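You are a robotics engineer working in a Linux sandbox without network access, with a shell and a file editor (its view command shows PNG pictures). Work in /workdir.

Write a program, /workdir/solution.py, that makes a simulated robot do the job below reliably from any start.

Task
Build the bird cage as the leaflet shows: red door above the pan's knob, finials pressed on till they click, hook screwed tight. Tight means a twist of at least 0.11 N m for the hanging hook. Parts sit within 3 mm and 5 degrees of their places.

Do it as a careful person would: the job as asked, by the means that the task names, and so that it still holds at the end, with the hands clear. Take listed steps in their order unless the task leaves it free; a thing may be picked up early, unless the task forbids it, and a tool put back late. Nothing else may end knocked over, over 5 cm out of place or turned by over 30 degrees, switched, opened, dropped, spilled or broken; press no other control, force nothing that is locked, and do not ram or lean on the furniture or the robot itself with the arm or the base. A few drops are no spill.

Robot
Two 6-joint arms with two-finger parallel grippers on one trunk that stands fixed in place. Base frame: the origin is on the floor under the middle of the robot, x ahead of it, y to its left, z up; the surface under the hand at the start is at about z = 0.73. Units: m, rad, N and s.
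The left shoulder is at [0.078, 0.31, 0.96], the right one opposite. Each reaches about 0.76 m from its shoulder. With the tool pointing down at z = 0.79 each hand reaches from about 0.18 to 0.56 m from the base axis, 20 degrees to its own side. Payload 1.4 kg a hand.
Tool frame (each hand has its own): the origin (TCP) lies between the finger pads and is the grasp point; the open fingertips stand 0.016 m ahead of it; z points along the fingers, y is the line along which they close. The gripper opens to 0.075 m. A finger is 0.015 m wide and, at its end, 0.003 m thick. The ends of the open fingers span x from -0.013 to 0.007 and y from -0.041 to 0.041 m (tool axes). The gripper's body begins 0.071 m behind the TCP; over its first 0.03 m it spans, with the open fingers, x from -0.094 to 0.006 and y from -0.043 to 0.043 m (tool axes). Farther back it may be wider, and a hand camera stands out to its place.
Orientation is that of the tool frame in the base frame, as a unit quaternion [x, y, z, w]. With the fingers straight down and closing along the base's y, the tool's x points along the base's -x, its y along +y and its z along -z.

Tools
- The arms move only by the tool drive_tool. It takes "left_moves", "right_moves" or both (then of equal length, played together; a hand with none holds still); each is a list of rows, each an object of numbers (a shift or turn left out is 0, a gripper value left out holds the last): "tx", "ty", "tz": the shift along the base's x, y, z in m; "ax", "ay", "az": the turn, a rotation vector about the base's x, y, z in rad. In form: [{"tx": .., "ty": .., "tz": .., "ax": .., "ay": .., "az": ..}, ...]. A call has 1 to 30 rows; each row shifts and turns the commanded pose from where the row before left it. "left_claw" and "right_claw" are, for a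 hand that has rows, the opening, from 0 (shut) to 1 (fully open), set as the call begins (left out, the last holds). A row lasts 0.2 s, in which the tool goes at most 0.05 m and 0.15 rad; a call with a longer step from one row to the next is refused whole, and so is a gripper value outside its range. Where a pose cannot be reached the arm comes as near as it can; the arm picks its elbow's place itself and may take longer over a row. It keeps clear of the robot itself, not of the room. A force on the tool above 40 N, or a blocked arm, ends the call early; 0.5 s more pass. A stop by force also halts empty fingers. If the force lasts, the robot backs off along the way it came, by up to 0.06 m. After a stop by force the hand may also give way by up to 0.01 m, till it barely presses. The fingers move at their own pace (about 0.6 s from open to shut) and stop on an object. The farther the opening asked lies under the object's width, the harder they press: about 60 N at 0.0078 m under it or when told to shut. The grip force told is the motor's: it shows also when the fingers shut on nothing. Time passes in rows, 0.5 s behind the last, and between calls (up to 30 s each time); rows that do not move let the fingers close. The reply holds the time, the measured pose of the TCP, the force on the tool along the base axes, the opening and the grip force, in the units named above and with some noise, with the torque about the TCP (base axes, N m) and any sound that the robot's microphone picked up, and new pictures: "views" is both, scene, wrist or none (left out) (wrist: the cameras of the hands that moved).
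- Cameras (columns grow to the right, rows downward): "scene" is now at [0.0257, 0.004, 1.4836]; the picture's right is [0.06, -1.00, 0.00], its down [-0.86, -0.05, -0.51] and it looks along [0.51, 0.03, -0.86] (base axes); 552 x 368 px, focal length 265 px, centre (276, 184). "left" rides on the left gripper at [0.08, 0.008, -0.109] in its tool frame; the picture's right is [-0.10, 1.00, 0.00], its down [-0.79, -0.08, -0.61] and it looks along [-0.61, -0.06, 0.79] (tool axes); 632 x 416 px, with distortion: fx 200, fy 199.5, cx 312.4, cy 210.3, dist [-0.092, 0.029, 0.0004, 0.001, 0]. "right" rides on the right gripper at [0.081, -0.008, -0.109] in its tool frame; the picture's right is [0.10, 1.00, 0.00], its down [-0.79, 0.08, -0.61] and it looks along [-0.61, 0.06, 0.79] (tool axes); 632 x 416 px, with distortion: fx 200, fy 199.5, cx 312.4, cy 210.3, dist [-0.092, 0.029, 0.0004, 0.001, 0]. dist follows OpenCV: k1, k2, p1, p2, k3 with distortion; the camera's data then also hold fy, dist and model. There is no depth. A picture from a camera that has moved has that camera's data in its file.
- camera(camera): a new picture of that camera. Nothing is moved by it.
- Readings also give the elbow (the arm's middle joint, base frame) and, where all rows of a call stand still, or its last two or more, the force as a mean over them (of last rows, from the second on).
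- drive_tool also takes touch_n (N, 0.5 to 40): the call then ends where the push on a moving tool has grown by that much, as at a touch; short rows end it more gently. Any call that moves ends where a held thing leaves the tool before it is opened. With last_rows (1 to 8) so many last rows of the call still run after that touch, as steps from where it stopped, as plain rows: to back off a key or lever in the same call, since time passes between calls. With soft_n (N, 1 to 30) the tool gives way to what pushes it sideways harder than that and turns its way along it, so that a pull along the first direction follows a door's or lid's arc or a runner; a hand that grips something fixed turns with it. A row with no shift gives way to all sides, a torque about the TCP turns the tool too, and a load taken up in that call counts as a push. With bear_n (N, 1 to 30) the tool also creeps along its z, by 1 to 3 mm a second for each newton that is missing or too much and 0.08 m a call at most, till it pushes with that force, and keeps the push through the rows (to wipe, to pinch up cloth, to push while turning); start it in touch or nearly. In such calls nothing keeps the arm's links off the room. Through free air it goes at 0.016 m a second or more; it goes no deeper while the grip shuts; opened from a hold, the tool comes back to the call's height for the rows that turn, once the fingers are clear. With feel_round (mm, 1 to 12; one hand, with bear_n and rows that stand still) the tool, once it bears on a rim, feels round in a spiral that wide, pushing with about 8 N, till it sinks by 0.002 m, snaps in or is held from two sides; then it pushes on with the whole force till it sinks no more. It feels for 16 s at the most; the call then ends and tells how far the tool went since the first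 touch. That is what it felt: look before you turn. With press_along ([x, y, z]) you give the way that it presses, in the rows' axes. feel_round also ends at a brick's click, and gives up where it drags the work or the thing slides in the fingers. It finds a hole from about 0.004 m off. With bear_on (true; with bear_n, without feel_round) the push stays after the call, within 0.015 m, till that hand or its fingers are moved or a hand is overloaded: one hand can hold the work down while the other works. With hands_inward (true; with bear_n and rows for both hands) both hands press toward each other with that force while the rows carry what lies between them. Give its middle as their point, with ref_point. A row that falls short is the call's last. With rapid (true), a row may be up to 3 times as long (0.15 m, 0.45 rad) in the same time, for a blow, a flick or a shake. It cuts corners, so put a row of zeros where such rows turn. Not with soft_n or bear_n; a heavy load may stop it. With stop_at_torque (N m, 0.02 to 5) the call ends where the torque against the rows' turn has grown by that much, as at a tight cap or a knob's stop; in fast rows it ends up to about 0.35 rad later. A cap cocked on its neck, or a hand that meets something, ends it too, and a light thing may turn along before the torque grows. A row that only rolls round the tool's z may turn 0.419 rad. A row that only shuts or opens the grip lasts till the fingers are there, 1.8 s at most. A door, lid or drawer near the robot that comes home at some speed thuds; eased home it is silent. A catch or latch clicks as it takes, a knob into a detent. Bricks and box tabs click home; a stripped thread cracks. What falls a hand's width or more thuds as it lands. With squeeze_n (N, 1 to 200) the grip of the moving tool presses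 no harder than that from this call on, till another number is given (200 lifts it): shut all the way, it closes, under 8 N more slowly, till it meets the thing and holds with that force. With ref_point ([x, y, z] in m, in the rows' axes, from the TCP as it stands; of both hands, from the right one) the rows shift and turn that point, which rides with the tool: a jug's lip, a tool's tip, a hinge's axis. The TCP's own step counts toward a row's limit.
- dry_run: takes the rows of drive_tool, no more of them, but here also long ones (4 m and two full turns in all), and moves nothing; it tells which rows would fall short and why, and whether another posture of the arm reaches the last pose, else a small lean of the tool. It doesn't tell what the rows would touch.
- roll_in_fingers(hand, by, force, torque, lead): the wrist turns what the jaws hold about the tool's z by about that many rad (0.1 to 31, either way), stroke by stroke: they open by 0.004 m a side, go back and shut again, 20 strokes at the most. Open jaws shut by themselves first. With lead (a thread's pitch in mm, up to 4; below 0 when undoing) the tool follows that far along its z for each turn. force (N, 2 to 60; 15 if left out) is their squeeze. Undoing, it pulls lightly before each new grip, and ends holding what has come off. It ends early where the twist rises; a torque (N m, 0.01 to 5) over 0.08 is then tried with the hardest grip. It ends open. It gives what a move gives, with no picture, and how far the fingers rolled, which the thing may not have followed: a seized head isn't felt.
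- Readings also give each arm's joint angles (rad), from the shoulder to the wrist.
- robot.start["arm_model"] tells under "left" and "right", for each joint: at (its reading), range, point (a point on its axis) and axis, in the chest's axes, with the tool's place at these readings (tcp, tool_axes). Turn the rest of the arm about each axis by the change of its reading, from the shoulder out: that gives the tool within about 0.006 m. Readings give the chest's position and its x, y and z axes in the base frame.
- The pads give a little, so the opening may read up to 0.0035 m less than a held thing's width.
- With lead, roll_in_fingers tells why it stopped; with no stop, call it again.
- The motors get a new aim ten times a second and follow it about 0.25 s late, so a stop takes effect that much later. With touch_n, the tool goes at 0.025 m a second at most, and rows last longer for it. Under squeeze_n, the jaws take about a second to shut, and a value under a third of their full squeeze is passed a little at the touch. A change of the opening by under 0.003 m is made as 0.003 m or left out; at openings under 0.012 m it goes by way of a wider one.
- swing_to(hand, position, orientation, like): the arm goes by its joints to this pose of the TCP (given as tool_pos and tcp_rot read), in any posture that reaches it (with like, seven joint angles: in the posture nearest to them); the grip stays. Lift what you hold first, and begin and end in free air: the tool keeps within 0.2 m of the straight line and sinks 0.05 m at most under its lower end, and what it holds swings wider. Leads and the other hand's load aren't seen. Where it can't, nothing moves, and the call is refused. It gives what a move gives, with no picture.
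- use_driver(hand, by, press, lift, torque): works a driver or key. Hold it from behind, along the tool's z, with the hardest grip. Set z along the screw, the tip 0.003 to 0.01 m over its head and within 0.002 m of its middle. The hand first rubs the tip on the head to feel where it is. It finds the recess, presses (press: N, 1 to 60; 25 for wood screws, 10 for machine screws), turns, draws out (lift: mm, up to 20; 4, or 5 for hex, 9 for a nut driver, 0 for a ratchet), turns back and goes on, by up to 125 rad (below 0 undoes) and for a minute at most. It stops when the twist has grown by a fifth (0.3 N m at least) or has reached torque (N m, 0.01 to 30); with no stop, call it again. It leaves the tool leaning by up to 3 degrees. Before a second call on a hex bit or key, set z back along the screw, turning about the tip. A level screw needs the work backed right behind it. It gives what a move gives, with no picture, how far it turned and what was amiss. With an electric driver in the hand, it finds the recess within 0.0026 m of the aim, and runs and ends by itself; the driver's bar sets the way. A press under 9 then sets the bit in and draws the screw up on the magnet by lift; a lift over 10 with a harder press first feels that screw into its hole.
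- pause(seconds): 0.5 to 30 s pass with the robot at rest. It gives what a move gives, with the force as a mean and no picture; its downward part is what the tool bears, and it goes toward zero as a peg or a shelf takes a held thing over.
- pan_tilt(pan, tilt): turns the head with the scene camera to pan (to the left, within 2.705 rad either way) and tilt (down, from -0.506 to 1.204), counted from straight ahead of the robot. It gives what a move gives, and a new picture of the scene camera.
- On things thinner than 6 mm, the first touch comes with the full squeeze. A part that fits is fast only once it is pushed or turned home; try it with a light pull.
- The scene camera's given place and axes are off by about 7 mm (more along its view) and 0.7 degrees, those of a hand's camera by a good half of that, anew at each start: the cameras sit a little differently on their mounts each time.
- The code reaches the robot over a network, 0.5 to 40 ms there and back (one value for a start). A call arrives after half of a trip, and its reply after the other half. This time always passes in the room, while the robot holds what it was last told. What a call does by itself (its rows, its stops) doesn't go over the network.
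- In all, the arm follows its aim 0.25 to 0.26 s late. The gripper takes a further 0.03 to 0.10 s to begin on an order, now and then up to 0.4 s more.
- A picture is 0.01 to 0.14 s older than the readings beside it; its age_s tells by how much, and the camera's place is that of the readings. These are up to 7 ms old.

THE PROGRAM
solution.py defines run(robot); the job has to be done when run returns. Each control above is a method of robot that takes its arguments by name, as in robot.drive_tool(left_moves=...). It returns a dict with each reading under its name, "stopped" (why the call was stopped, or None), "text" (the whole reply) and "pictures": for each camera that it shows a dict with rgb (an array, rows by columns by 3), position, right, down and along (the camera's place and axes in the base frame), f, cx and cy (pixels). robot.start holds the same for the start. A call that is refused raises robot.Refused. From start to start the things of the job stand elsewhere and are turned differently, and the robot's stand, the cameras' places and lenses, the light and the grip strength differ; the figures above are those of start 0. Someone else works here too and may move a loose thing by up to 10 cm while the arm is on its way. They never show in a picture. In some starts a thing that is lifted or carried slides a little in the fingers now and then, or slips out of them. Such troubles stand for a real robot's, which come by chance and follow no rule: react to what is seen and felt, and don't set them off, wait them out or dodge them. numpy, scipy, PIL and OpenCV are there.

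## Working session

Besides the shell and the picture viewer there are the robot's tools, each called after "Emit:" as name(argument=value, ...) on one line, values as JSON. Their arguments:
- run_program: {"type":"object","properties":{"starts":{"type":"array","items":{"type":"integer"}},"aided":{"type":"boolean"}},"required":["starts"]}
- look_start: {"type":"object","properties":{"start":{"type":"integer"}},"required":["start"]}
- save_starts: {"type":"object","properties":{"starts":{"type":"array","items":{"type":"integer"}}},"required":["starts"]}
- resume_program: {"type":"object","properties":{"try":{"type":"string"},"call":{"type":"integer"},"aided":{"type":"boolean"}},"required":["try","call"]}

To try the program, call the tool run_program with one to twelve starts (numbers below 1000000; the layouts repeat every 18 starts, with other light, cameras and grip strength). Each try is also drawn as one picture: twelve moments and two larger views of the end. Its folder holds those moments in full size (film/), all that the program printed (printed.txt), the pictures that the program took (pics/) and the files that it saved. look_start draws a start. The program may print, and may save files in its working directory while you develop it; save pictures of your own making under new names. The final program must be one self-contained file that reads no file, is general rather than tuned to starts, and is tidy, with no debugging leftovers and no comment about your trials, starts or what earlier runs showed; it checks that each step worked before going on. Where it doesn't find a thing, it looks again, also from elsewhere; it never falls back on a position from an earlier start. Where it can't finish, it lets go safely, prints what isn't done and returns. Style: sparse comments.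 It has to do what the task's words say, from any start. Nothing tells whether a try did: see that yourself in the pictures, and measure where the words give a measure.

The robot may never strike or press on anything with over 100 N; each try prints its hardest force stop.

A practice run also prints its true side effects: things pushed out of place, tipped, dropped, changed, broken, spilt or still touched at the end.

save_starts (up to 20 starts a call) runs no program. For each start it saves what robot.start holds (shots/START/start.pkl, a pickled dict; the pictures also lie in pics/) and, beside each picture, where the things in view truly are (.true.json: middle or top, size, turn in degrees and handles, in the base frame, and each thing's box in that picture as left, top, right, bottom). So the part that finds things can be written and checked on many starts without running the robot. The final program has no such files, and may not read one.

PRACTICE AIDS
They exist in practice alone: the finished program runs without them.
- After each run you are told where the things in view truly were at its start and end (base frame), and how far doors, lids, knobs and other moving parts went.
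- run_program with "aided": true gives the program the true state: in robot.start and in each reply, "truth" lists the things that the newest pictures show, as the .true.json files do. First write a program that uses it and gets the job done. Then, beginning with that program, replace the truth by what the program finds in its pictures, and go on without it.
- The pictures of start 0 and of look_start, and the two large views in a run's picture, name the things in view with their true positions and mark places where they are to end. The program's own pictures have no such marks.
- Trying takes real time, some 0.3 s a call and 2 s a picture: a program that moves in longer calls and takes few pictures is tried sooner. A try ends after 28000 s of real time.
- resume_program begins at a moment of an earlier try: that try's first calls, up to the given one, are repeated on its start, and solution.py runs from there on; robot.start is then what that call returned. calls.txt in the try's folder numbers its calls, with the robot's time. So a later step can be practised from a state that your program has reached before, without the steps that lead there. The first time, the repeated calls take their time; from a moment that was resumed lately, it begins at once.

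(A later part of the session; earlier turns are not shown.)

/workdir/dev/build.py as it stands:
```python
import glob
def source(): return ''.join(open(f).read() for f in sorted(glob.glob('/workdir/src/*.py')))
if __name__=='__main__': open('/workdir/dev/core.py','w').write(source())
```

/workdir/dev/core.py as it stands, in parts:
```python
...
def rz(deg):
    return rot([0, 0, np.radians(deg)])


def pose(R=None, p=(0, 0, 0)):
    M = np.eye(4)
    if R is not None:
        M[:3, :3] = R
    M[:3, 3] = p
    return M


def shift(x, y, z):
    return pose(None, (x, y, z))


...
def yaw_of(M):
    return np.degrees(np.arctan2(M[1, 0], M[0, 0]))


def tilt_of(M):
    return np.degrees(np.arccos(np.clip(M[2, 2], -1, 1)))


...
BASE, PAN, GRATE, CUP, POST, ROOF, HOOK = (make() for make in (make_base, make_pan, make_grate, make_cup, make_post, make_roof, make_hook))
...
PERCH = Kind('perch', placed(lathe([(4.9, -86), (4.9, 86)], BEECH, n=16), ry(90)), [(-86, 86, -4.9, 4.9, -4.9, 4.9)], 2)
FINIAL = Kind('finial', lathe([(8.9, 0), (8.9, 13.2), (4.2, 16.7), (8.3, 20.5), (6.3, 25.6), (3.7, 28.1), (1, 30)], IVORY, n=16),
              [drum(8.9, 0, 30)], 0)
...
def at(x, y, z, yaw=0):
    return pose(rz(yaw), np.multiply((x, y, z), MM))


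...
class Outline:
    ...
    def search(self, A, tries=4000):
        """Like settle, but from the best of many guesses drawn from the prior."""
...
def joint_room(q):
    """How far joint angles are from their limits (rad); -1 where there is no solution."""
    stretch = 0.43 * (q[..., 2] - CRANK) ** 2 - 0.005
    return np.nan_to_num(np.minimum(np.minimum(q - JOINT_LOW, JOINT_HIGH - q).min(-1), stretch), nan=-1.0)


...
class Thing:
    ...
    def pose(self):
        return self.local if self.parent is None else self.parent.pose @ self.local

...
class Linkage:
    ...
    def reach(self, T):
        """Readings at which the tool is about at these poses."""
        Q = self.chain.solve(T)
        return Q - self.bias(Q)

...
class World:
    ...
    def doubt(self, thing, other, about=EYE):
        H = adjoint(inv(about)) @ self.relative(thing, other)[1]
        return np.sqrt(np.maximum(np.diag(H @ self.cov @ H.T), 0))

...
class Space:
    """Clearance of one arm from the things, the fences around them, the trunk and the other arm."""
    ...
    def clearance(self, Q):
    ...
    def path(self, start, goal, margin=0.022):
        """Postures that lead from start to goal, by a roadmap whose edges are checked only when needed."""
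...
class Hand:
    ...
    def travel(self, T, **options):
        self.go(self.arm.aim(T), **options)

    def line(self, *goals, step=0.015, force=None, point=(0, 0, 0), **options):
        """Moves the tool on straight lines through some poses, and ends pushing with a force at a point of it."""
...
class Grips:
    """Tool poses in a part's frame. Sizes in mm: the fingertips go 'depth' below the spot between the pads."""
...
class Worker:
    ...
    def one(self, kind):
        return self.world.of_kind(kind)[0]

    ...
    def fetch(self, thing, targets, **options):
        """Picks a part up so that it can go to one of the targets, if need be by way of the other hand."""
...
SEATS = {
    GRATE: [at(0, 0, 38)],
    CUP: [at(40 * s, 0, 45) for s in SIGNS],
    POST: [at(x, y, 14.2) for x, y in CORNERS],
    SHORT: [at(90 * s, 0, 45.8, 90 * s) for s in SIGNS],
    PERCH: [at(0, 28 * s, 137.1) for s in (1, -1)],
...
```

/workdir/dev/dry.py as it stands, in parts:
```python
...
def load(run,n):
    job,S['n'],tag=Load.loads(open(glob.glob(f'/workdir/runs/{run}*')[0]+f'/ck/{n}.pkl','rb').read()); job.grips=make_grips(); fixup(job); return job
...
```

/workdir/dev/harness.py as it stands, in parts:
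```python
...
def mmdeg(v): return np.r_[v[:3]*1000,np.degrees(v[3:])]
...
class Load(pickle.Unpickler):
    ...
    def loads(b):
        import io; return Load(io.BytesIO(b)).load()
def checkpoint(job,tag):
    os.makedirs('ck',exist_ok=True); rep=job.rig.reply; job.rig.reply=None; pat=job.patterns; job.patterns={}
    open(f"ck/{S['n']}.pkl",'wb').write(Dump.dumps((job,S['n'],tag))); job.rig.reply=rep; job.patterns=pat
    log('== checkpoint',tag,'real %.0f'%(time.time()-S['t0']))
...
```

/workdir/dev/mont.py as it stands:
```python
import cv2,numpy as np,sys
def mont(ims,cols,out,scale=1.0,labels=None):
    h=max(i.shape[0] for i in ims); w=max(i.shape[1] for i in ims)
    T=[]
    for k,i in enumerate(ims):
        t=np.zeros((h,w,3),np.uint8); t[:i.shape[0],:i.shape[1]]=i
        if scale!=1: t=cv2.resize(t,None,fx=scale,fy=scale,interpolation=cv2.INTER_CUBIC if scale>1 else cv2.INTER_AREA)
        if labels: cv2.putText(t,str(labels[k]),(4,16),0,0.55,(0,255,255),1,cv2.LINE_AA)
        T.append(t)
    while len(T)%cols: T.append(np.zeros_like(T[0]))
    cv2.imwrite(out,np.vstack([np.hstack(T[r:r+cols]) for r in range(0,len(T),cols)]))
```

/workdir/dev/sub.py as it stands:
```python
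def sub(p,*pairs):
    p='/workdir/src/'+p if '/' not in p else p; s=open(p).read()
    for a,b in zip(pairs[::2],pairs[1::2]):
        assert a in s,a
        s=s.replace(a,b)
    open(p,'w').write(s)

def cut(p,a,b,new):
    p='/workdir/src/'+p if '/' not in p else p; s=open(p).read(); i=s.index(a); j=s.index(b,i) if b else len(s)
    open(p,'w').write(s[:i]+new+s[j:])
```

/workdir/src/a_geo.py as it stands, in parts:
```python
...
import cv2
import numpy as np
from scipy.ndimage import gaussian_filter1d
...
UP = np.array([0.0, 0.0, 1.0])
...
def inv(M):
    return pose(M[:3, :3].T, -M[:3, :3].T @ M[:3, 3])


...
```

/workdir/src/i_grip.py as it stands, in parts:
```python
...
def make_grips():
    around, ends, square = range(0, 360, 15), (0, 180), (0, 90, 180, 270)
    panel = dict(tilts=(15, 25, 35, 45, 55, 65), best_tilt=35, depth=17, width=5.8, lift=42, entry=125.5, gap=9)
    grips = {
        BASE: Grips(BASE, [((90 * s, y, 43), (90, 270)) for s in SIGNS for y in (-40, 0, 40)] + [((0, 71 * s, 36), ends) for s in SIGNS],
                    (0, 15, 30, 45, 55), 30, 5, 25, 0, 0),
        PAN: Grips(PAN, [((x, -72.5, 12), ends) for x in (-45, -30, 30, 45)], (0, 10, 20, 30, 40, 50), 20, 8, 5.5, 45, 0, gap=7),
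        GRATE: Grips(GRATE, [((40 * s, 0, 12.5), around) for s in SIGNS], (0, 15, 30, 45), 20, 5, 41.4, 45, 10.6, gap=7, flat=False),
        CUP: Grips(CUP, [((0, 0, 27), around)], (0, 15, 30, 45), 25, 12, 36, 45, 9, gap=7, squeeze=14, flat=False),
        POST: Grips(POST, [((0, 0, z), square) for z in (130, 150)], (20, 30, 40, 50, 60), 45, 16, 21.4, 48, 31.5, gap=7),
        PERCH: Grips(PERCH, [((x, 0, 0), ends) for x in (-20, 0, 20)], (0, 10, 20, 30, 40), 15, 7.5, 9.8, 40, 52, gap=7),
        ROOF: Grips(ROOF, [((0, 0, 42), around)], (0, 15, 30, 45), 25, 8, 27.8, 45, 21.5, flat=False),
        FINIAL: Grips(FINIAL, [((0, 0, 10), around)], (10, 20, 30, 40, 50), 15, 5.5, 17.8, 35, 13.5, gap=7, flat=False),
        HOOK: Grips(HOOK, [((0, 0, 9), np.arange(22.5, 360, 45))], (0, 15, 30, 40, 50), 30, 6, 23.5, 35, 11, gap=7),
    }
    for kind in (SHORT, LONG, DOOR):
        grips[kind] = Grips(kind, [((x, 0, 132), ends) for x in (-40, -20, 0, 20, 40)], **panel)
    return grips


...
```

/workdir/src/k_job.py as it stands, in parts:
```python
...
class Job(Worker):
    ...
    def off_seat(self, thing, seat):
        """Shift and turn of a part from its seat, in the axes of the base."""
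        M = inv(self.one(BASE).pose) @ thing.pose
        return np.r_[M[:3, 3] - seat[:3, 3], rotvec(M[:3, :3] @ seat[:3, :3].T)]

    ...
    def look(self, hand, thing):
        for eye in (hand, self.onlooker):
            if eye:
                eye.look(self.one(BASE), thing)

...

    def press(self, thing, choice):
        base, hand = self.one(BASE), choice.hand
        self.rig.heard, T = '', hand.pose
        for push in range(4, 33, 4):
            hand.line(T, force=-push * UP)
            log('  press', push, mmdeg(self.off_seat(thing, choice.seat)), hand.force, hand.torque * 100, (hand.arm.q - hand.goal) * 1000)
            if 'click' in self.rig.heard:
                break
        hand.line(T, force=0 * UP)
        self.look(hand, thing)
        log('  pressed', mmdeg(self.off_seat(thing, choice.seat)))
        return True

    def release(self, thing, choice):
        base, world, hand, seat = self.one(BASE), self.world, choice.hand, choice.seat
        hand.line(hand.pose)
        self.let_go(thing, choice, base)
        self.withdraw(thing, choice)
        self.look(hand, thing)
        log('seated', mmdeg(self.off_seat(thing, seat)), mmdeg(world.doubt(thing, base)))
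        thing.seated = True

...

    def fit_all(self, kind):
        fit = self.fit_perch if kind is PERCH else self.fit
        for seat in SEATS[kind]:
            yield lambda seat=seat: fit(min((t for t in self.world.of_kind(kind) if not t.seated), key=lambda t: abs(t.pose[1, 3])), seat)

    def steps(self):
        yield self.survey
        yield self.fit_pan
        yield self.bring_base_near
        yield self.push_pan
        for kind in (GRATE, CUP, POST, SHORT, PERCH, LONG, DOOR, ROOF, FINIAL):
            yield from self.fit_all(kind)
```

```bash
cd /workdir && cat src/d_arm.py src/f_find.py && ls runs && tail -60 runs/013_start22/trace.txt | cut -c1-260
```

```text
# ---------------------------------------------------------------- arm kinematics

UPPER, FORE, WRIST, CRANK = 0.264, 0.2523, 0.0739, 0.24
WRIST_TO_TCP = np.array([0.0445, 0.0, 0.166])
JOINT_LOW = np.array([-1.7, -1.5, 0.37, -1.536, -1.4, -2.059])
JOINT_HIGH = np.array([1.7, 2.0, 2.85, 1.536, 1.4, 2.059])
STIFFNESS = np.array([70.0, 70.0, 70.0, 11.0, 10.0, 9.0])


class Chain:
    """Joints: azimuth, shoulder, elbow, wrist pitch, wrist yaw, roll. Works on stacks of poses."""

    def __init__(self, start, side):
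        points = np.array(start['arm_model'][side]['point'])
        self.foot = np.r_[points[0, :2], points[1, 2]] + start['chest position']
        self.sign = 1 if side == 'right' else -1

    def joints(self, reading):
        q, s = np.array(reading), self.sign
        return np.array([s * q[0], q[1], q[3], q[4], s * (np.pi / 2 - q[5]), s * q[6]])

    def frames(self, q):
        """Tool poses, and a point on each joint's axis with that axis."""
        a, shoulder, elbow, pitch, yaw, roll = np.moveaxis(np.asarray(q, float)[..., None], -2, 0)
        out = np.concatenate([np.cos(a), np.sin(a), 0 * a], -1)
        left = np.cross(UP, out)

        def lean(angle):
            return out * np.sin(angle) + UP * np.cos(angle)

        S = self.foot + 0.02 * out
        E = S + UPPER * lean(shoulder)
        P = E + FORE * lean(shoulder + elbow - CRANK)
        ahead, pivot = lean(shoulder + elbow + pitch), lean(shoulder + elbow + pitch + np.pi / 2)
        W = P + WRIST * ahead
        z = ahead * np.cos(yaw) + left * np.sin(yaw)
        x = pivot * np.cos(roll) + np.cross(z, pivot) * np.sin(roll)
        T = np.zeros(z.shape[:-1] + (4, 4))
        T[..., :3, :3] = np.stack([x, np.cross(z, x), z], -1)
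        T[..., :3, 3] = W + T[..., :3, :3] @ WRIST_TO_TCP
        T[..., 3, 3] = 1
        points = np.stack([self.foot + 0 * S, S, E, P, W, W], -2)
        return T, points, np.stack([UP + 0 * S, left, left, left, -pivot, z], -2)

    def tool(self, q):
        return self.frames(q)[0]

    def solve(self, T):
        """Joint angles for tool poses; NaN beyond the arm's length."""
        x, z = T[..., :3, 0], T[..., :3, 2]
        W = T[..., :3, 3] - T[..., :3, :3] @ WRIST_TO_TCP - self.foot
        a = np.arctan2(W[..., 1], W[..., 0])
        out = np.stack([np.cos(a), np.sin(a), 0 * a], -1)
        lean = np.arctan2((z * out).sum(-1), z[..., 2]) % (2 * np.pi)
        yaw = np.arcsin(np.clip((z * np.cross(UP, out)).sum(-1), -1, 1))
        pivot = out * np.cos(lean)[..., None] - UP * np.sin(lean)[..., None]
        roll = np.arctan2((np.cross(pivot, x) * z).sum(-1), (pivot * x).sum(-1))
        r, h = (W * out).sum(-1) - 0.02 - WRIST * np.sin(lean), W[..., 2] - WRIST * np.cos(lean)
        c = (r * r + h * h - UPPER ** 2 - FORE ** 2) / (2 * UPPER * FORE)
        bend = np.where(np.abs(c) <= 1, np.arccos(np.clip(c, -1, 1)), np.nan)
        shoulder = np.arctan2(r, h) - np.arctan2(FORE * np.sin(bend), UPPER + FORE * np.cos(bend))
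        return np.stack([a, shoulder, bend + CRANK, lean - shoulder - bend - CRANK, yaw, roll], -1)

    def jacobian(self, q):
        """Twist of the tool, in its own frame, per radian of each joint."""
        T, points, axes = self.frames(q)
        return np.r_[T[:3, :3].T @ np.cross(axes, T[:3, 3] - points).T, T[:3, :3].T @ axes.T]

    def torques(self, q, force, point=(0, 0, 0), moment=(0, 0, 0)):
        """Joint torques that make a point of the tool push with this force (base axes)."""
        T, points, axes = self.frames(q)
        return ((np.cross(apply(T, point)[..., None, :] - points, force) + moment) * axes).sum(-1)

    def gravity(self, q, load):
        """Rough torque on each joint from the links and from a load (kg) at the tool."""
        T, points, axes = self.frames(q)
        centres = np.array([points[1:3].mean(0), points[2:4].mean(0), points[3], apply(T, (-0.035, 0, -0.11)), T[:3, 3]])
        weights = np.outer([1.5, 1.0, 0.5, 0.9, load], -9.8 * UP)
        borne = np.array([1, 2, 3, 5, 5]) >= np.arange(6)[:, None]
        return ((np.cross(centres - points[:, None], weights) * axes[:, None]).sum(2) * borne).sum(1)


def joint_room(q):
    """How far joint angles are from their limits (rad); -1 where there is no solution."""
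    stretch = 0.43 * (q[..., 2] - CRANK) ** 2 - 0.005
    return np.nan_to_num(np.minimum(np.minimum(q - JOINT_LOW, JOINT_HIGH - q).min(-1), stretch), nan=-1.0)


# ---------------------------------------------------------------- finding things on the table

class Pattern:
    """Coloured points on a thing and on what it holds, and points around it where its main colour must end."""

    def __init__(self, kind):
        self.kind = kind
        self.members = [(kind, EYE)] + [(k, M) for k, M, _ in CONTENTS.get(kind, ())]
        rng = np.random.default_rng(0)
        corners = np.concatenate([apply(M, k.mesh.corners) for k, M in self.members])
        low, high = corners.min(0), corners.max(0)
        points, stuffs = [], []
        for azimuth in range(45, 360, 90):
            eye = pose(rz(azimuth) @ rx(170 if kind is RACK else 155)) @ shift(0, 0, -1)
            seen = apply(inv(eye), corners)
            seen = seen[:, :2] / seen[:, 2:]
            xy = rng.uniform(seen.min(0), seen.max(0), (1500, 2))
            depth, _, stuff, _ = cast(xy, [(k.mesh, inv(eye) @ M) for k, M in self.members])
            points.append(apply(eye, np.c_[xy, np.ones(len(xy))] * depth[:, None]))
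            stuffs.append(stuff)
        points, stuffs = np.concatenate(points), np.concatenate(stuffs)
        if kind in (CUP, RACK):
            stuffs[points[:, 2] < high[2] - (0.0005 if kind is CUP else 0.012)] = ANY
        present = [s for s in np.unique(stuffs) if s not in (ANY, SLATE) and (stuffs == s).sum() > 8]
        share = np.sqrt([(stuffs == s).sum() for s in present])
        pick = np.concatenate([rng.choice(np.flatnonzero(stuffs == s), int(n)) for s, n in zip(present, 100 * share / share.sum())])
        main = present[share.argmax()]
        own = points[stuffs == main]
        around = np.c_[rng.uniform(low[:2] - 0.03, high[:2] + 0.03, (2000, 2)), np.zeros(2000)]
        gap = cdist(around[:, :2], own[:1500, :2]).min(1)
        around = around[(gap > 0.008) & (gap < (0.04 if kind is RACK else 0.02))][:50]
        around[:, 2] = np.percentile(own[:, 2], 80)
        order = rng.permutation(len(pick) + len(around))
        self.points = np.r_[points[pick], around][order]
        self.stuff = np.r_[stuffs[pick], np.full(len(around), main)][order]
        self.outside = order >= len(pick)
        self.size = np.linalg.norm(high[:2] - low[:2]) / 2


class Finder:
    def __init__(self, world, pic):
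        self.world, self.pic = world, pic
        self.view = inv(world.camera_pose(pic))
        self.ground = world.table.pose
        scale = pic.f[0] / (1.15 * (world.camera_pose(pic)[2, 3] - TABLE_Z))
        tone = tones(cv2.GaussianBlur(pic.rgb, (0, 0), 0.7))
        light, chroma = np.ascontiguousarray(tone[..., 2]), tone[..., 0] + 1j * tone[..., 1]

        def bump(size):
            side = min(2 * int(size * scale / 2) + 3, 61)
            return cv2.morphologyEx(light, cv2.MORPH_TOPHAT, cv2.getStructuringElement(cv2.MORPH_ELLIPSE, (side, side)))

        grey = np.clip(2 - np.abs(chroma) / 0.15, 0, 1)
        self.maps = np.zeros((len(COLOUR_TABLE),) + light.shape, np.float32)
        for stuff in (WOOD, CANE, BRASS, BEECH):
            pure = complex(*COLOURS[stuff][:2])
            self.maps[stuff] = np.clip(np.abs(chroma) / abs(pure) / 0.4 - 0.3, 0, 1) * np.exp(-(np.angle(chroma / pure) / 0.45) ** 4)
        self.maps[CHINA] = grey * np.clip(bump(0.014) / 0.25 - 0.15, 0, 1)
        self.maps[IVORY] = grey * np.clip(bump(0.035) / 0.4 - 0.4, 0, 1)
        self.maps[STEEL] = grey * np.clip((-tone[..., 0] - tone[..., 1]) / 0.08, 0, 1)
        self.maps[:, [0, -1]] = self.maps[:, :, [0, -1]] = 0

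    def hidden(self, bodies):
        mask = np.zeros(self.maps.shape[1:], np.uint8)
        for mesh, M in bodies:
            quads = apply(self.view @ M, mesh.quads)
            for quad in np.rint(self.pic.project(quads[quads[..., 2].min(1) > 0.01])).astype(np.int32):
                cv2.fillConvexPoly(mask, quad, 1)
        return cv2.dilate(mask, np.ones((3, 3))) > 0

    def colour_score(self, pattern, places, count, maps):
        M = self.view @ self.ground
        P, stuff, outside = pattern.points[:count].astype(np.float32), pattern.stuff[:count], pattern.outside[:count]
        label = np.where(outside, -1, stuff)
        groups = (label[:, None] == np.unique(label)).astype(np.float32)
        scores = []
        for part in np.array_split(places.astype(np.float32), len(places) // 8000 + 1):
            c, s = np.cos(np.radians(part[:, 2:])), np.sin(np.radians(part[:, 2:]))
            Q = np.stack([part[:, :1] + c * P[:, 0] - s * P[:, 1], part[:, 1:2] + s * P[:, 0] + c * P[:, 1], P[:, 2] + 0 * c], -1)
            uv = np.clip(np.rint(self.pic.project(apply(M, Q))), 0, self.pic.size - 1).astype(int)
            value = np.where(outside, 1 - self.maps[stuff, uv[..., 1], uv[..., 0]], maps[stuff, uv[..., 1], uv[..., 0]])
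            scores.append(np.exp(np.log(value @ (groups / groups.sum(0)) + 0.03) @ groups.mean(0)))
        return np.concatenate(scores)

    def candidates(self, pattern, low, high, others, keep=10):
        """Best places by colour, within a rectangle and clear of the other things."""
        bodies = [(t.kind.mesh, t.pose) for t in others] + [b for arm in self.world.arms.values() for b in arm.bodies()]
        fine = np.where(self.hidden(bodies), np.minimum(self.maps, 0.15), self.maps)
        coarse = np.array([cv2.blur(cv2.dilate(m, np.ones((3, 3))), (3, 3)) for m in fine])
        step = np.clip(pattern.size / 7, 0.003, 0.011)
        grid = np.stack(np.meshgrid(np.arange(low[0], high[0], step), np.arange(low[1], high[1], step), [0]), -1).reshape(-1, 3)
        grid = grid[self.pic.inside(self.pic.project(apply(self.view @ self.ground, grid)))]
        for thing in others:
            local = apply(inv(thing.pose) @ self.ground, grid)[:, :2]
            grid = grid[~((local > thing.kind.low[:2] - 0.008) & (local < thing.kind.high[:2] + 0.008)).all(1)]
        if not len(grid):
            return []
        turns = pattern.kind.turns
        places = np.concatenate([grid + (0, 0, yaw) for yaw in (np.arange(0, 360 / turns, 10) if turns else [0])])
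        places = places[np.argsort(-self.colour_score(pattern, places, 30, coarse))[:8000]]
        rng, jitter = np.random.default_rng(0), np.array([step, step, 10 * (turns > 0)]) / 2
        for scale, count, maps in ((1, 800, coarse), (0.6, 400, fine), (0.3, 400, fine)):
            places = places[np.argsort(-self.colour_score(pattern, places, None, maps))]
            cells = np.unique(np.floor(places / (jitter * 2 + 1e-9)), axis=0, return_index=True)[1]
            places = places[np.sort(cells)[:count]]
            places = np.r_[places, np.repeat(places, 6, 0) + rng.normal(size=(6 * len(places), 3)) * jitter * scale]
        scores, found = self.colour_score(pattern, places, None, fine), []
        while len(found) < keep and scores.max() > 0.3:
            k = scores.argmax()
            found.append((scores[k], self.ground @ pose(rz(places[k, 2]), np.r_[places[k, :2], 0])))
            scores[(np.linalg.norm(places[:, :2] - places[k, :2], axis=1) < 0.015) & (np.abs(wrap(places[:, 2] - places[k, 2])) < 12)] = 0
        return found

    def edge_score(self, members, X, sd=spread(4, 4, 0.5, 0.2, 0.2, 3)):
        """Share of the edges that are found, after settling the pose on them."""
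        share = 0.0
        for scale in (1, 0.4):
            o = Outline(self.pic, [(k.mesh, self.view @ X @ M) for k, M in members], range(len(members)), 2)
            if len(o.uv) < 12:
                return 0.0, X
            A = o.gain @ adjoint(self.view @ X) * sd * scale
            o.scan(np.clip(3 * np.linalg.norm(A, axis=1).max(), 4, 30))
            z = o.search(A, 600)
            share, X = o.agree(A @ z).mean(), X @ twist(z * sd * scale)
        return share, X

    def find(self, pattern, low, high, others):
        """Score and pose of the likeliest place."""
        found = [(0.0, None, 0, 0)]
        for colour, X in self.candidates(pattern, low, high, others):
            edges, X = self.edge_score(pattern.members, X)
            found.append(((colour + edges) / 2, X, colour, edges))
        return max(found, key=lambda f: f[0])
002_start1
003_start1
004_start1
005_start1
006_start1
006_start4
007_start18
007_start19
007_start20
007_start21
007_start22
007_start24
007_start25
008_start22
009_start22
010_start22
011_start22
012_start22
013_start22
[505]   press 28 [ 2.2 -4.7 -6.6 -2.2 -1.2 -0.2] [ 0.1  0.7 25.9] [ 17. -16.   1.] [-1.  24.9  7.2  2.1  9.5  2.8]
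[506] drive_tool r 2  t 754.0 F [0.2, 0.3, 28.1] w 17.0 stops so far: 1
[506]   press 32 [ 2.5 -5.  -7.2 -2.5 -1.3 -0.3] [ 0.2  0.3 28.1] [ 16. -24.   4.] [-2.6 28.1  6.   4.7 11.7  1.9]
[507] drive_tool r 6  t 755.8 F [-0.1, -0.6, -0.5] w 17.0 stops so far: 1
[508] see right inn 0.1 0.05 base:0.79/97 [-0.  -0.1  0.  -0.   0.   0. ] finial:0.26/30 [ 0. -0. -0. -0.  0. -0.]
[508]   pressed [ 1.2  0.1  1.2 -0.8 -0.5 -0.4]
[509] drive_tool r 2  t 757.2 F [-1.3, 0.1, -1.4] w 17.0 stops so far: 1
[510] drive_tool r 1 {'right_claw': 0.42} t 758.2 F [-2.0, -0.2, 0.1] w 31.9 stops so far: 1
[511] drive_tool r 6  t 759.9 F [-1.0, 0.4, -0.7] w 31.9 stops so far: 1
[512] see right inn 0.2 0.05 base:0.79/68 [ 0.1  0.1  0.1  0.  -0.   0. ] finial:0.91/27 [ 0.6  0.5 -0.2 -0.1  0.1 -0. ]
[512] seated [ 1.   0.2  1.3 -1.  -0.6 -0.4] [0.5 0.7 0.9 0.9 0.8 1. ]
[512] == checkpoint step 20 done real 702
[512] fit finial right -0.05 tilt 20 [ 0.  0. 10.] -105.0
[513] drive_tool r 27 {'right_claw': 0.42} t 766.6 F [-1.6, -0.7, -0.2] w 31.9 stops so far: 1
[514] see right inn 1.0 0.33 strip:0.55/185 [-0.  -0.1 -0.  -0.   0.   0. ] finial:0.93/25 [ 0. -0. -0.  0.  0. -0.]
[515] drive_tool r 4  t 768.1 F [0.3, 0.4, 1.2] w 31.9 stops so far: 1
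[516] see right inn 0.9 0.16 finial:0.70/29 [ 0. -0. -0.  0. -0.  0.]
[517] drive_tool r 6  t 770.0 F [-0.7, 0.0, -0.2] w 31.9 stops so far: 1
[518] drive_tool r 1 {'squeeze_n': 200, 'right_claw': 0.0} t 770.9 F [-0.8, 0.9, 1.8] w 16.8 stops so far: 1
[519] drive_tool r 6  t 772.7 F [-0.4, 0.2, 0.1] w 16.8 stops so far: 1
[520] see right inn 0.8 0.15 finial:0.09/24 [-0.1 -0.3  0.  -0.1  0.   0. ]
[521] drive_tool r 30  t 779.7 F [0.0, -0.7, -0.5] w 16.8 stops so far: 1
[522] see right inn 1.9 0.24 finial:0.17/24 [ 0.  0. -0.  0. -0. -0.] base:0.68/30 [-0.3 -0.4  0.  -0.   0.  -0. ]
[522] == checkpoint hover real 719
[523] drive_tool r 5  t 781.8 F [0.6, 1.3, 0.9] w 16.8 stops so far: 1
[524] see right inn 0.4 0.07 base:0.64/33 [-0.1 -0.1  0.1 -0.   0.  -0. ] finial:0.24/23 [ 0.   0.1 -0.   0.  -0.  -0. ]
[524]    hover [-1. -1.] [1.  1.  4.4] [0.  0.1 0.1] [0.6 1.3 0.9]
[525] drive_tool r 4  t 783.5 F [-0.5, 0.0, 0.4] w 16.8 stops so far: 1
[525]    dip [ 0.1 -0.9 -3.1] [0.2 0.  0.1] [-0.5  0.   0.4]
[526] drive_tool r 3  t 784.6 F [0.0, 0.3, 1.5] w 16.8 stops so far: 1
[527] see right inn 0.2 0.02 base:0.65/39 [-0.1 -0.1 -0.  -0.   0.  -0. ] finial:0.22/24 [-0.  0. -0. -0.  0. -0.]
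[527]    seen [ 0.  -1.1 -9.7] [0.3 0.  0.1] [0.  0.3 1.5]
[528] drive_tool r 3 {'touch_n': 5} t 786.3 F [-0.7, -2.0, 1.4] w 16.8 stops so far: 1
[529] see right inn 0.2 0.05 base:0.66/37 [-0.1 -0.1 -0.  -0.   0.  -0. ] finial:0.20/24 [-0.  0. -0.  0. -0. -0.]
[529] down [ 0.1 -0.2  2.4  0.2  0.1  0.1]
[530] drive_tool r 2  t 787.6 F [0.2, 0.1, 2.8] w 16.8 stops so far: 1
[530]   press 4 [ 0.4 -0.9  2.   0.1 -0.1  0.4] [0.2 0.1 2.8] [ 3. -1.  3.] [ 0.8  1.3 -1.4  3.9  1.3 -3.9]
[531] drive_tool r 2  t 788.6 F [0.8, 0.2, 8.2] w 16.8 stops so far: 1
[531]   press 8 [ 0.6 -1.4  0.8 -0.1 -0.1  0.3] [0.8 0.2 8.2] [-1.  2.  3.] [ 0.5  1.5  2.9  1.2  3.2 -2. ]
[532] drive_tool r 2  t 789.5 F [0.8, 0.4, 12.4] w 16.8 stops so far: 1
[532]   press 12 [ 0.5 -2.3 -0.3 -0.2 -0.1  0.4] [ 0.8  0.4 12.4] [ 9. -2.  0.] [ 1.4  0.3  8.9 -2.9  5.2 -1.9]
[533] drive_tool r 2  t 790.4 F [1.2, -0.2, 15.2] w 16.8 heard: snap stops so far: 1
[533]   press 16 [ 1.3 -3.3 -2.1 -0.5 -0.4  0.3] [ 1.2 -0.2 15.2] [15.  0.  0.] [2.  4.  8.8 1.7 5.4 0.2]
[534] drive_tool r 2  t 791.4 F [0.2, -0.3, 20.2] w 16.8 stops so far: 1
[534]   press 20 [ 2.3 -4.7 -3.3 -0.7 -0.6  0.5] [ 0.2 -0.3 20.2] [10. -5.  2.] [ 2.9  2.8 14.6  2.2  7.  -2. ]
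[535] drive_tool r 2  t 792.3 F [-0.1, -0.4, 24.8] w 16.8 stops so far: 1
[535]   press 24 [ 3.6 -6.  -5.9 -1.  -1.   0.5] [-0.1 -0.4 24.8] [17. -4. -2.] [ 3.3  4.8 20.3  2.9  8.1 -1.9]
[536] drive_tool r 2  t 793.2 F [0.5, -0.1, 27.2] w 16.8 stops so far: 1
[536]   press 28 [  4.2  -6.2 -10.9  -1.5  -1.5   0.5] [ 0.5 -0.1 27.2] [ 19. -10.  -2.] [ 2.1 15.2 22.   2.3 10.4 -1.8]
[537] drive_tool r 2  t 794.1 F [-0.3, -0.6, 31.2] w 16.8 stops so far: 1
[537]   press 32 [  4.3  -6.8 -11.8  -1.6  -1.5   0.7] [-0.3 -0.6 31.2] [ 22. -16.   1.] [ 2.4 16.7 22.9  2.5 12.5 -3.8]
[538] drive_tool r 8  t 796.3 F [0.0, 0.0, 0.1] w 16.8 stops so far: 1
[539] see right inn 0.1 0.06 base:0.71/39 [-0.1 -0.   0.   0.  -0.  -0. ] finial:0.16/24 [-0. -0. -0.  0.  0. -0.]
[539]   pressed [ 0.2 -0.8  1.3  0.1 -0.   0.3]
[540] drive_tool r 2  t 797.9 F [0.3, -1.3, 2.1] w 16.8 stops so far: 1
[541] drive_tool r 1 {'right_claw': 0.42} t 798.8 F [0.2, 0.2, 0.7] w 31.7 stops so far: 1
[542] drive_tool r 6  t 800.6 F [-0.4, -1.3, 0.5] w 31.7 stops so far: 1
[543] see right inn 0.1 0.05 base:0.78/32 [-0.1  0.   0.   0.   0.   0. ] finial:0.89/29 [-0.2  0.   0.1  0.  -0.   0. ]
[543] seated [ 0.1 -0.7  1.1  0.1 -0.1  0.5] [0.5 0.9 0.9 1.  0.8 1. ]
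[543] == checkpoint step 21 done real 775
```

View /workdir/start0/pics/000_scene.png

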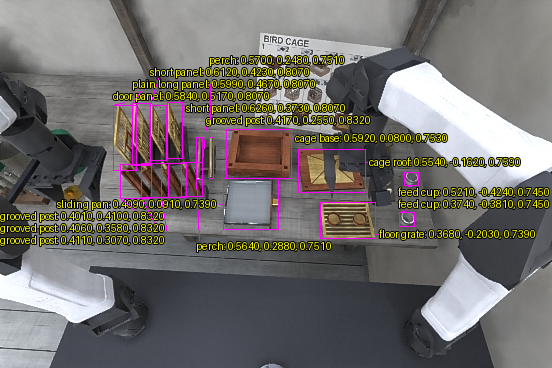

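```bash
cd /workdir && cat dev/dry.py && cat dev/sub.py && cat > dev/x1.py <<'E'
import sys; sys.path.insert(0,'/workdir/dev')
from dry import *
job=load('013_start22',543)
if isinstance(job,tuple): job=job[0]
base=job.one(BASE); print(base.pose[:3,3], yaw_of(base.pose))
g=job.grips[HOOK]; print([(round(yaw_of(f),1),round(180-tilt_of(p))) for f,p in zip(g.frames,g.poses)])
for side,hand in job.hands.items():
  for tilt in (0,10,15,20,25,30,40,50):
    G=Grips(HOOK,[((0,0,9),[22.5])],(tilt,),30,6,23.5,35,11,gap=12)
    az=np.arange(-180,180,5)
    r=[]
    for h in (0,0.012):
        T=np.array([base.pose@shift(0,0,h)@SEATS[HOOK][0]@pose(rz(a-22.5-yaw_of(base.pose)))@G.poses[0] for a in az])
        Q=hand.arm.reach(T); r.append(joint_room(Q))
    r=np.min(r,0); ok=az[r>0.05]
    sp=Space(job.world,hand.arm,0.05,[job.one(HOOK)],np.zeros((0,3)),alone=True)
    print(side,tilt,ok.min() if len(ok) else None,ok.max() if len(ok) else None,len(ok)*5, (sp.clearance(Q[r>0.05]).min()*1000).round(1) if len(ok) else None)
E
python3 dev/x1.py
```

```text
"""Offline: run steps from a checkpoint against a kinematic stand-in (no pictures)."""
import sys,os; sys.path.insert(0,'/workdir/dev')
import build; open('/workdir/dev/core.py','w').write(build.source())
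os.makedirs('/tmp/dry',exist_ok=True); os.chdir('/tmp/dry')
import harness; from harness import *
def load(run,n):
    job,S['n'],tag=Load.loads(open(glob.glob(f'/workdir/runs/{run}*')[0]+f'/ck/{n}.pkl','rb').read()); job.grips=make_grips(); fixup(job); return job
import glob
core.log=lambda *a:print(*a) if not str(a[0]).startswith('  ') else None
core.checkpoint=lambda *a:None
def follow(self,Q,pauses=(),trust=1,push=None,width=None,**k):
    self.goal=np.array(Q[-1]); self.arm.q=self.goal.copy(); S['rows']=S.get('rows',0)+len(Q)
    if width is not None: self.arm.width=width
    return True
def drive(self,rows,width=None,**k):
    if width is not None:
        self.arm.width=width
        if width==0:
            t=min(self.world.things,key=lambda t:(t.kind not in JOB[0].grips,t.kind.distance(apply(inv(t.pose),self.pose[None,:3,3]))[0]))
            self.arm.width=JOB[0].grips[t.kind].width
    return True
JOB=[None]
Hand.follow=follow; Hand.drive=drive; Hand.look=lambda self,*w:None
def go(job,stop=99):
    JOB[0]=job
    for k,step in enumerate(job.steps()):
        if k<job.k or k>=stop: continue
        t=time.time(); S['rows']=0; step(); job.k=k+1; print('-- step',k,'%.1fs'%(time.time()-t),'rows',S['rows'])
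if __name__=='__main__': go(load(sys.argv[1],int(sys.argv[2])))
def sub(p,*pairs):
    p='/workdir/src/'+p if '/' not in p else p; s=open(p).read()
    for a,b in zip(pairs[::2],pairs[1::2]):
        assert a in s,a
        s=s.replace(a,b)
    open(p,'w').write(s)

def cut(p,a,b,new):
    p='/workdir/src/'+p if '/' not in p else p; s=open(p).read(); i=s.index(a); j=s.index(b,i) if b else len(s)
    open(p,'w').write(s[:i]+new+s[j:])
[0.4 0.  0.7] -87.44851915684094
[(np.float64(22.5), 0), (np.float64(22.5), 15), (np.float64(22.5), 30), (np.float64(22.5), 40), (np.float64(22.5), 50), (np.float64(67.5), 0), (np.float64(67.5), 15), (np.float64(67.5), 30), (np.float64(67.5), 40), (np.float64(67.5), 50), (np.float64(112.5), 0), (np.float64(112.5), 15), (np.float64(112.5), 30), (np.float64(112.5), 40), (np.float64(112.5), 50), (np.float64(157.5), 0), (np.float64(157.5), 15), (np.float64(157.5), 30), (np.float64(157.5), 40), (np.float64(157.5), 50), (np.float64(-157.5), 0), (np.float64(-157.5), 15), (np.float64(-157.5), 30), (np.float64(-157.5), 40), (np.float64(-157.5), 50), (np.float64(-112.5), 0), (np.float64(-112.5), 15), (np.float64(-112.5), 30), (np.float64(-112.5), 40), (np.float64(-112.5), 50), (np.float64(-67.5), 0), (np.float64(-67.5), 15), (np.float64(-67.5), 30), (np.float64(-67.5), 40), (np.float64(-67.5), 50), (np.float64(-22.5), 0), (np.float64(-22.5), 15), (np.float64(-22.5), 30), (np.float64(-22.5), 40), (np.float64(-22.5), 50)]
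left 0 None None 0 None
left 10 -65 -20 50 19.5
left 15 -105 15 125 19.3
left 20 -110 25 140 19.3
left 25 -115 30 150 19.2
left 30 -115 30 150 19.1
left 40 -120 30 155 19.1
left 50 -120 30 155 19.0
right 0 None None 0 None
right 10 10 75 70 19.4
right 15 -20 105 130 19.3
right 20 -25 115 145 19.2
right 25 -30 115 150 19.2
right 30 -30 120 155 19.1
right 40 -30 120 155 19.0
right 50 -30 120 155 19.0
```

```bash
cd /workdir && python3 - <<'E'
import sys; sys.path.insert(0,'dev')
from sub import *
cut('k_job.py',"    def press(self, thing, choice):","    def release(",'''    def press(self, thing, choice):
        """Pushes a finial down harder and harder; True once it is heard to snap on."""
        hand = choice.hand
        self.rig.heard, T = '', hand.pose
        for push in range(8, 33, 4):
            hand.line(T, force=-push * UP)
            if snapped := re.search('heard:.*(snap|click)', self.rig.heard):
                break
        hand.line(T, force=0 * UP)
        self.look(hand, thing)
        log('  pressed', push, bool(snapped), mmdeg(self.off_seat(thing, choice.seat)))
        return bool(snapped)

''')
sub('k_job.py',"    def fit_all(self, kind):\n        fit = self.fit_perch if kind is PERCH else self.fit\n",'''    def fit_hook(self, thing, seat):
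        base, roof = self.one(BASE), self.one(ROOF)
        starts = [seat @ at(0, 0, 11, yaw) for yaw in range(0, 360, 15)]
        targets = [(X, [base.pose @ X @ at(0, 0, h, yaw) for h, yaw in ((0, 0), (30, 0), (0, -60), (0, -120))]) for X in starts]
        choice, self.onlooker = self.fetch(thing, targets), None
        hand = choice.hand
        hand.travel(base.pose @ choice.seat @ at(0, 0, 30) @ inv(thing.local))
        hand.look(thing, roof)
        self.state = thing, choice
        checkpoint(self, 'hover')

    def fit_all(self, kind):
        fit = {PERCH: self.fit_perch, HOOK: self.fit_hook}.get(kind, self.fit)
''',"ROOF, FINIAL):\n            yield","ROOF, FINIAL, HOOK):\n            yield")
sub('i_grip.py',"np.arange(22.5, 360, 45))], (0, 15, 30, 40, 50), 30, 6, 23.5, 35, 11, gap=7)","(-22.5, 22.5, 157.5, 202.5))], (20, 30, 40), 25, 6, 23.5, 35, 11, gap=12)")
E
head -20 src/a_geo.py; cat dev/build.py; sed -i 's/^import numpy/import re\n\nimport numpy/' /dev/null; grep -n "^import\|^from" src/a_geo.py
```

```text
from itertools import product

import cv2
import numpy as np
from scipy.ndimage import gaussian_filter1d
from scipy.sparse.csgraph import dijkstra
from scipy.spatial.distance import cdist
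from scipy.spatial.transform import Rotation

MM = 0.001
EYE = np.eye(4)
UP = np.array([0.0, 0.0, 1.0])
DOWN = np.diag([-1.0, 1.0, -1.0])


# ---------------------------------------------------------------- rigid motions

def rot(v):
    return cv2.Rodrigues(np.asarray(v, float))[0]

import glob
def source(): return ''.join(open(f).read() for f in sorted(glob.glob('/workdir/src/*.py')))
if __name__=='__main__': open('/workdir/dev/core.py','w').write(source())
1:from itertools import product
3:import cv2
4:import numpy as np
5:from scipy.ndimage import gaussian_filter1d
6:from scipy.sparse.csgraph import dijkstra
7:from scipy.spatial.distance import cdist
8:from scipy.spatial.transform import Rotationsed: couldn't edit /dev/null: not a regular file
```

```bash
cd /workdir && sed -i '1s/^/import re\n/' src/a_geo.py && python3 dev/dry.py 013 543 2>&1 | tail; echo "dict(stop=23,resume=('013_start22',543))" > dev/cfg.txt; sed -n 20,175p src/a_geo.py | grep -n "^def " 
```

```text
fit hook right -0.04 tilt 40 [0. 0. 9.] 22.500000000000004
-- step 22 1.2s rows 59
4:def rotvec(R):
8:def rx(deg):
12:def ry(deg):
16:def rz(deg):
20:def pose(R=None, p=(0, 0, 0)):
28:def shift(x, y, z):
32:def inv(M):
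36:def apply(M, P):
40:def twist(v):
44:def untwist(M):
48:def skew(v):
52:def adjoint(M):
59:def unit(v):
64:def yaw_of(M):
68:def tilt_of(M):
72:def wrap(deg, period=360):
76:def between(A, B, t):
85:def loft(rings, stuff, closed=True):
98:def rect(x0, x1, y0, y1, z):
103:def box(x0, x1, y0, y1, z0, z1, stuff):
107:def lathe(profile, stuff, at=(0, 0), n=20, closed=True):
112:def placed(solids, R=None, p=(0, 0, 0)):
117:def rod(a, b, r, stuff, n=6):
```

Emit:
resume_program(try="013_start22", call=543, aided=true)

```text
start 22: the program ran to its end; ended at 820 s after 11 calls; force stops 0; side effects: cage hook is still touched; picture: runs/014_start22/film.png
truly, at the start (base frame, m): cage base middle [0.544, 0.032, 0.753], turned -90.0 degrees; sliding pan middle [0.356, 0.019, 0.739], turned -1.0 degrees; floor grate middle [0.343, -0.203, 0.739], turned 78.0 degrees; feed cup middle [0.492, -0.453, 0.745], turned 63.0 degrees; feed cup middle [0.326, -0.435, 0.745], turned -89.0 degrees; grooved post middle [0.32, 0.407, 0.832], turned -98.0 degrees; grooved post middle [0.313, 0.356, 0.832], turned -98.0 degrees; grooved post middle [0.306, 0.304, 0.832], turned -98.0 degrees; grooved post middle [0.3, 0.253, 0.832], turned -98.0 degrees; door panel middle [0.574, 0.471, 0.807], turned -1.0 degrees; plain long panel middle [0.573, 0.419, 0.807], turned -1.0 degrees; short panel middle [0.572, 0.373, 0.807], turned -1.0 degrees; short panel middle [0.571, 0.321, 0.807], turned -1.0 degrees; perch middle [0.588, 0.231, 0.751], turned -113.0 degrees; perch middle [0.572, 0.194, 0.751], turned -113.0 degrees; cage roof middle [0.546, -0.223, 0.759], turned -81.0 degrees
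truly, at the end (base frame, m): cage base middle [0.382, 0.01, 0.753], turned -86.0 degrees; sliding pan middle [0.357, 0.01, 0.747], turned -86.0 degrees; floor grate middle [0.381, 0.01, 0.776], turned 94.0 degrees; grooved post middle [0.306, 0.096, 0.841], turned 94.0 degrees; grooved post middle [0.318, -0.084, 0.84], turned 93.0 degrees; grooved post middle [0.446, 0.105, 0.84], turned -176.0 degrees; door panel middle [0.312, 0.006, 0.845], turned -86.0 degrees; cage roof middle [0.381, 0.01, 0.946], turned -86.0 degrees; finial middle [0.458, -0.075, 0.94], turned 35.0 degrees; finial middle [0.446, 0.105, 0.94], turned -41.0 degrees; finial middle [0.318, -0.084, 0.94], turned 48.0 degrees; finial middle [0.306, 0.096, 0.94], turned 64.0 degrees; hanging hook middle [0.38, 0.008, 1.033], turned 79.0 degrees; perch rest middle [0.58, 0.211, 0.74], turned -113.0 degrees; corner post block middle [0.31, 0.33, 0.749], turned -97.0 degrees
```

```bash
cd /workdir && cut -c1-220 runs/014_start22/trace.txt; ls runs/014_start22/ov; cat dev/ov.py; python3 dev/ov.py 014 "[547,554]" 2 0.75
```

```text
[543] fit hook right -0.04 tilt 40 [0. 0. 9.] 22.500000000000004
[544] drive_tool r 22 {'right_claw': 0.63} t 806.6 F [0.1, 0.1, 1.4] w 47.9 stops so far: 1
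[545] see right inn 1.7 0.35 strip:0.59/157 [-0.1  0.   0.  -0.   0.  -0. ] hook:0.98/62 [ 0. -0.  0.  0. -0.  0.]
[546] drive_tool r 4  t 808.1 F [0.8, -0.5, 0.2] w 47.9 stops so far: 1
[547] see right inn 0.5 0.10 hook:0.88/61 [ 0.  0.  0.  0.  0. -0.]
[548] drive_tool r 5  t 809.8 F [-1.4, -0.1, 0.3] w 47.9 stops so far: 1
[549] drive_tool r 1 {'squeeze_n': 200, 'right_claw': 0.0} t 810.7 F [-0.5, -0.2, 1.7] w 25.0 stops so far: 1
[550] drive_tool r 6  t 812.4 F [-0.5, -0.3, -1.0] w 25.0 stops so far: 1
[551] see right inn 0.4 0.12 hook:0.71/70 [-0.6  0.8 -0.2 -0.1 -0.   0. ]
[552] drive_tool r 30  t 819.5 F [0.4, 0.4, -1.6] w 25.0 stops so far: 1
[553] drive_tool r 1  t 820.2 F [-0.5, -0.2, -0.8] w 25.0 stops so far: 1
[554] see right inn 1.8 0.10 hook:0.51/75 [ 0.1  0.1 -0.  -0.1  0.   0. ] roof:0.95/197 [ 0. -0. -0. -0.  0. -0.]
[554] == checkpoint hover real 309
[554] == checkpoint step 22 done real 309
545.jpg
545.pkl
547.jpg
547.pkl
551.jpg
551.pkl
554.jpg
554.pkl
import sys,glob,cv2; sys.path.insert(0,'/workdir/dev')
from mont import mont
d=sorted(glob.glob(f'/workdir/runs/{sys.argv[1]}*'))[0]; idx=eval(sys.argv[2]); cols=int(sys.argv[3]); sc=float(sys.argv[4]); c=eval(sys.argv[5]) if len(sys.argv)>5 else (0,900,0,1300)
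idx=[i for i in idx if glob.glob(f'{d}/ov/{i}.jpg')]
mont([cv2.imread(f'{d}/ov/{i}.jpg')[c[0]:c[1],c[2]:c[3]] for i in idx],cols,'/workdir/v/a.png',sc,idx)
```

View /workdir/v/a.png

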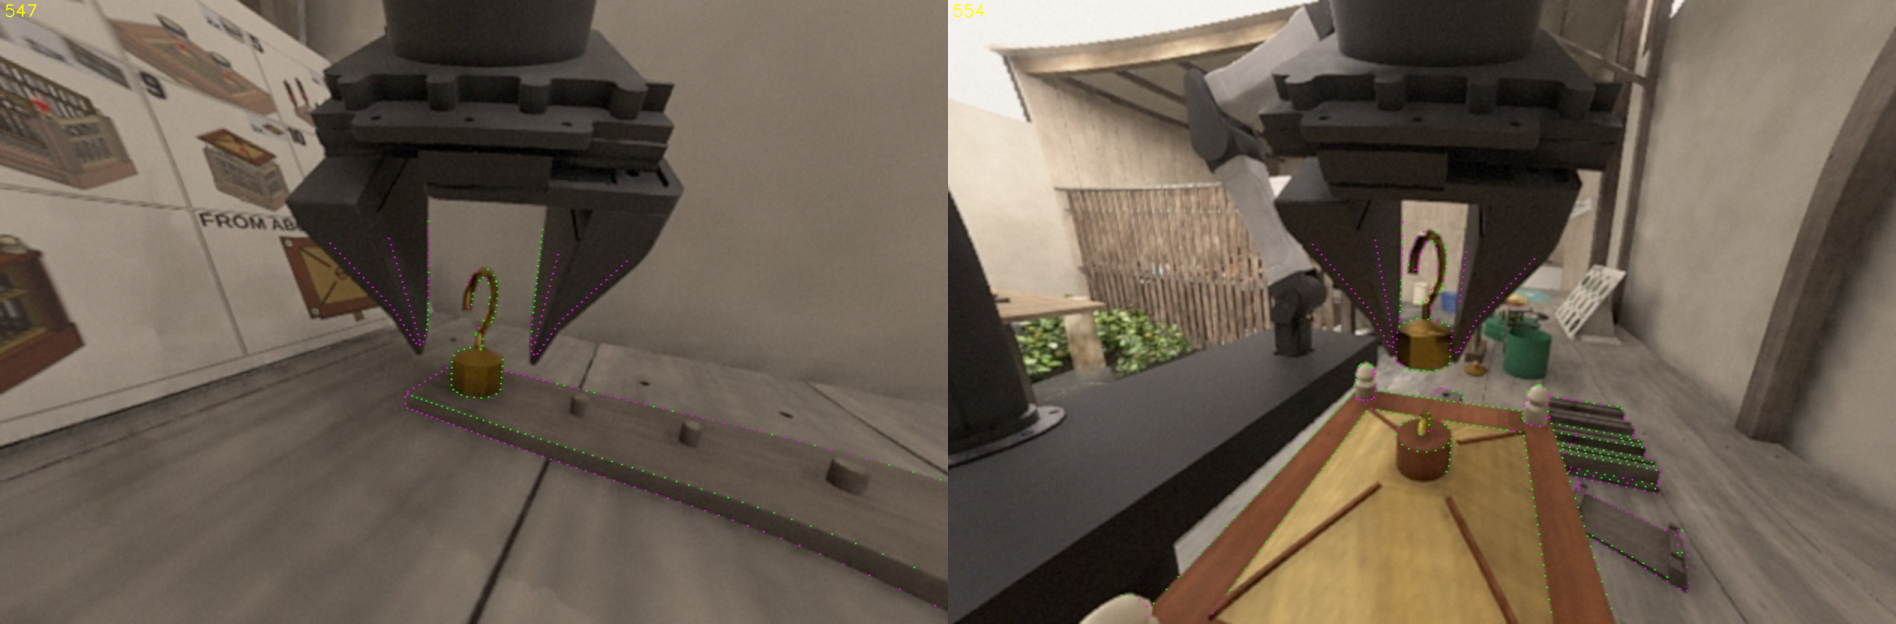

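```bash
cd /workdir && cat > dev/raw.py <<'E'
import sys,glob,pickle; sys.path.insert(0,'/workdir/dev')
from harness import *
from mont import mont
def raw(run,n):
    w,cam,data,watch=Load.loads(pickle.load(open(glob.glob(f'/workdir/runs/{run}*')[0]+f'/ov/{n}.pkl','rb')))
    im=data['rgb'][:,:,::-1]; return im if cam=='scene' else im[::-1,::-1]
if __name__=='__main__':
    idx=eval(sys.argv[2]); c=eval(sys.argv[5]) if len(sys.argv)>5 else (0,900,0,1300); sc=float(sys.argv[4])
    mont([(255*(cv2.resize(raw(sys.argv[1],i)[c[0]:c[1],c[2]:c[3]],None,fx=sc,fy=sc,interpolation=cv2.INTER_CUBIC)/255.)**0.7).astype(np.uint8) for i in idx],int(sys.argv[3]),'/workdir/v/a.png',1,idx)
E
python3 dev/raw.py 014 "[547,551,554]" 3 3.2 "(140,330,270,370)"
```

```text
(no output)
```

View /workdir/v/a.png

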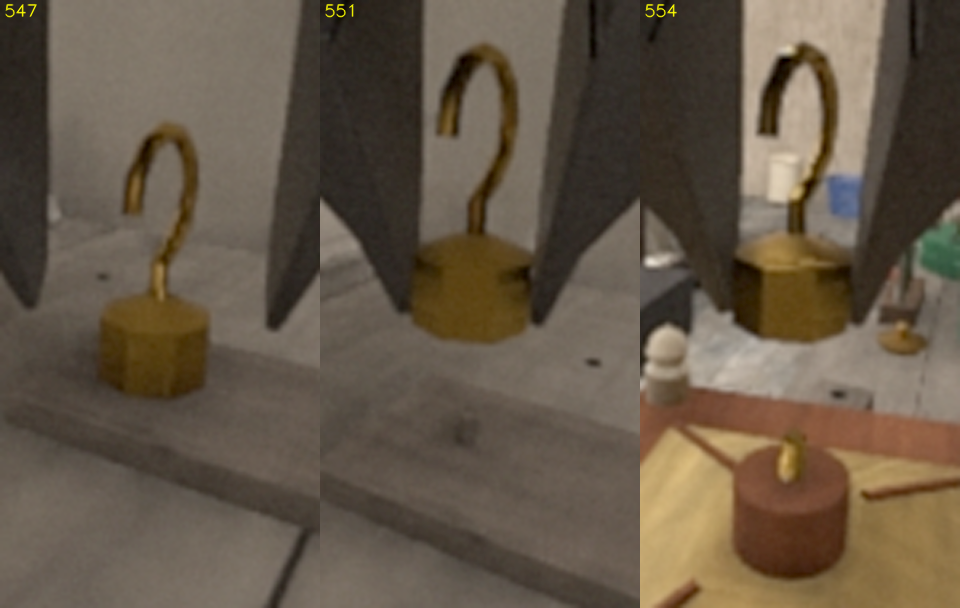

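```bash
cd /workdir && grep -h -A14 -i '"hanging hook"' shots/*/pics/*.true.json | tr -d ' \n' | sed 's/--/\n/g' | head -3 | cut -c1-400; sed -n '/^def lathe/,/^def placed/p' src/a_geo.py; cat > dev/x1.py <<'E'
import sys; sys.path.insert(0,'/workdir/dev')
from dry import *
job=load('014',554)
h=job.one(HOOK); print(yaw_of(h.pose), h.pose[:3,3]*1000, yaw_of(job.hands['right'].pose), mmdeg(job.world.doubt(h,job.one(ROOF))))
print(job.one(ROOF).pose[:3,3]*1000,yaw_of(job.one(ROOF).pose))
E
python3 dev/x1.py; python3 - <<'E'
import json,glob
n=0
for f in sorted(glob.glob('/workdir/shots/*/pics/*.true.json')):
    d=json.load(open(f))
    for t in (d if isinstance(d,list) else d.get('things',[])):
        if 'hook' in str(t.get('name')):
            print(t); n+=1
    if n>2: break
E
```

```text
def lathe(profile, stuff, at=(0, 0), n=20, closed=True):
    a = (np.arange(n) + 0.5) * 2 * np.pi / n
    return loft([np.c_[at[0] + r * np.cos(a), at[1] + r * np.sin(a), np.full(n, z)] for r, z in profile], stuff, closed)


def placed(solids, R=None, p=(0, 0, 0)):
77.28803063193087 [ 375.     0.4 1000.6] -81.56075688386413 [0.8 0.5 0.5 0.4 0.7 0.3]
[375.    3.8 913.3] 92.63927578859645
```

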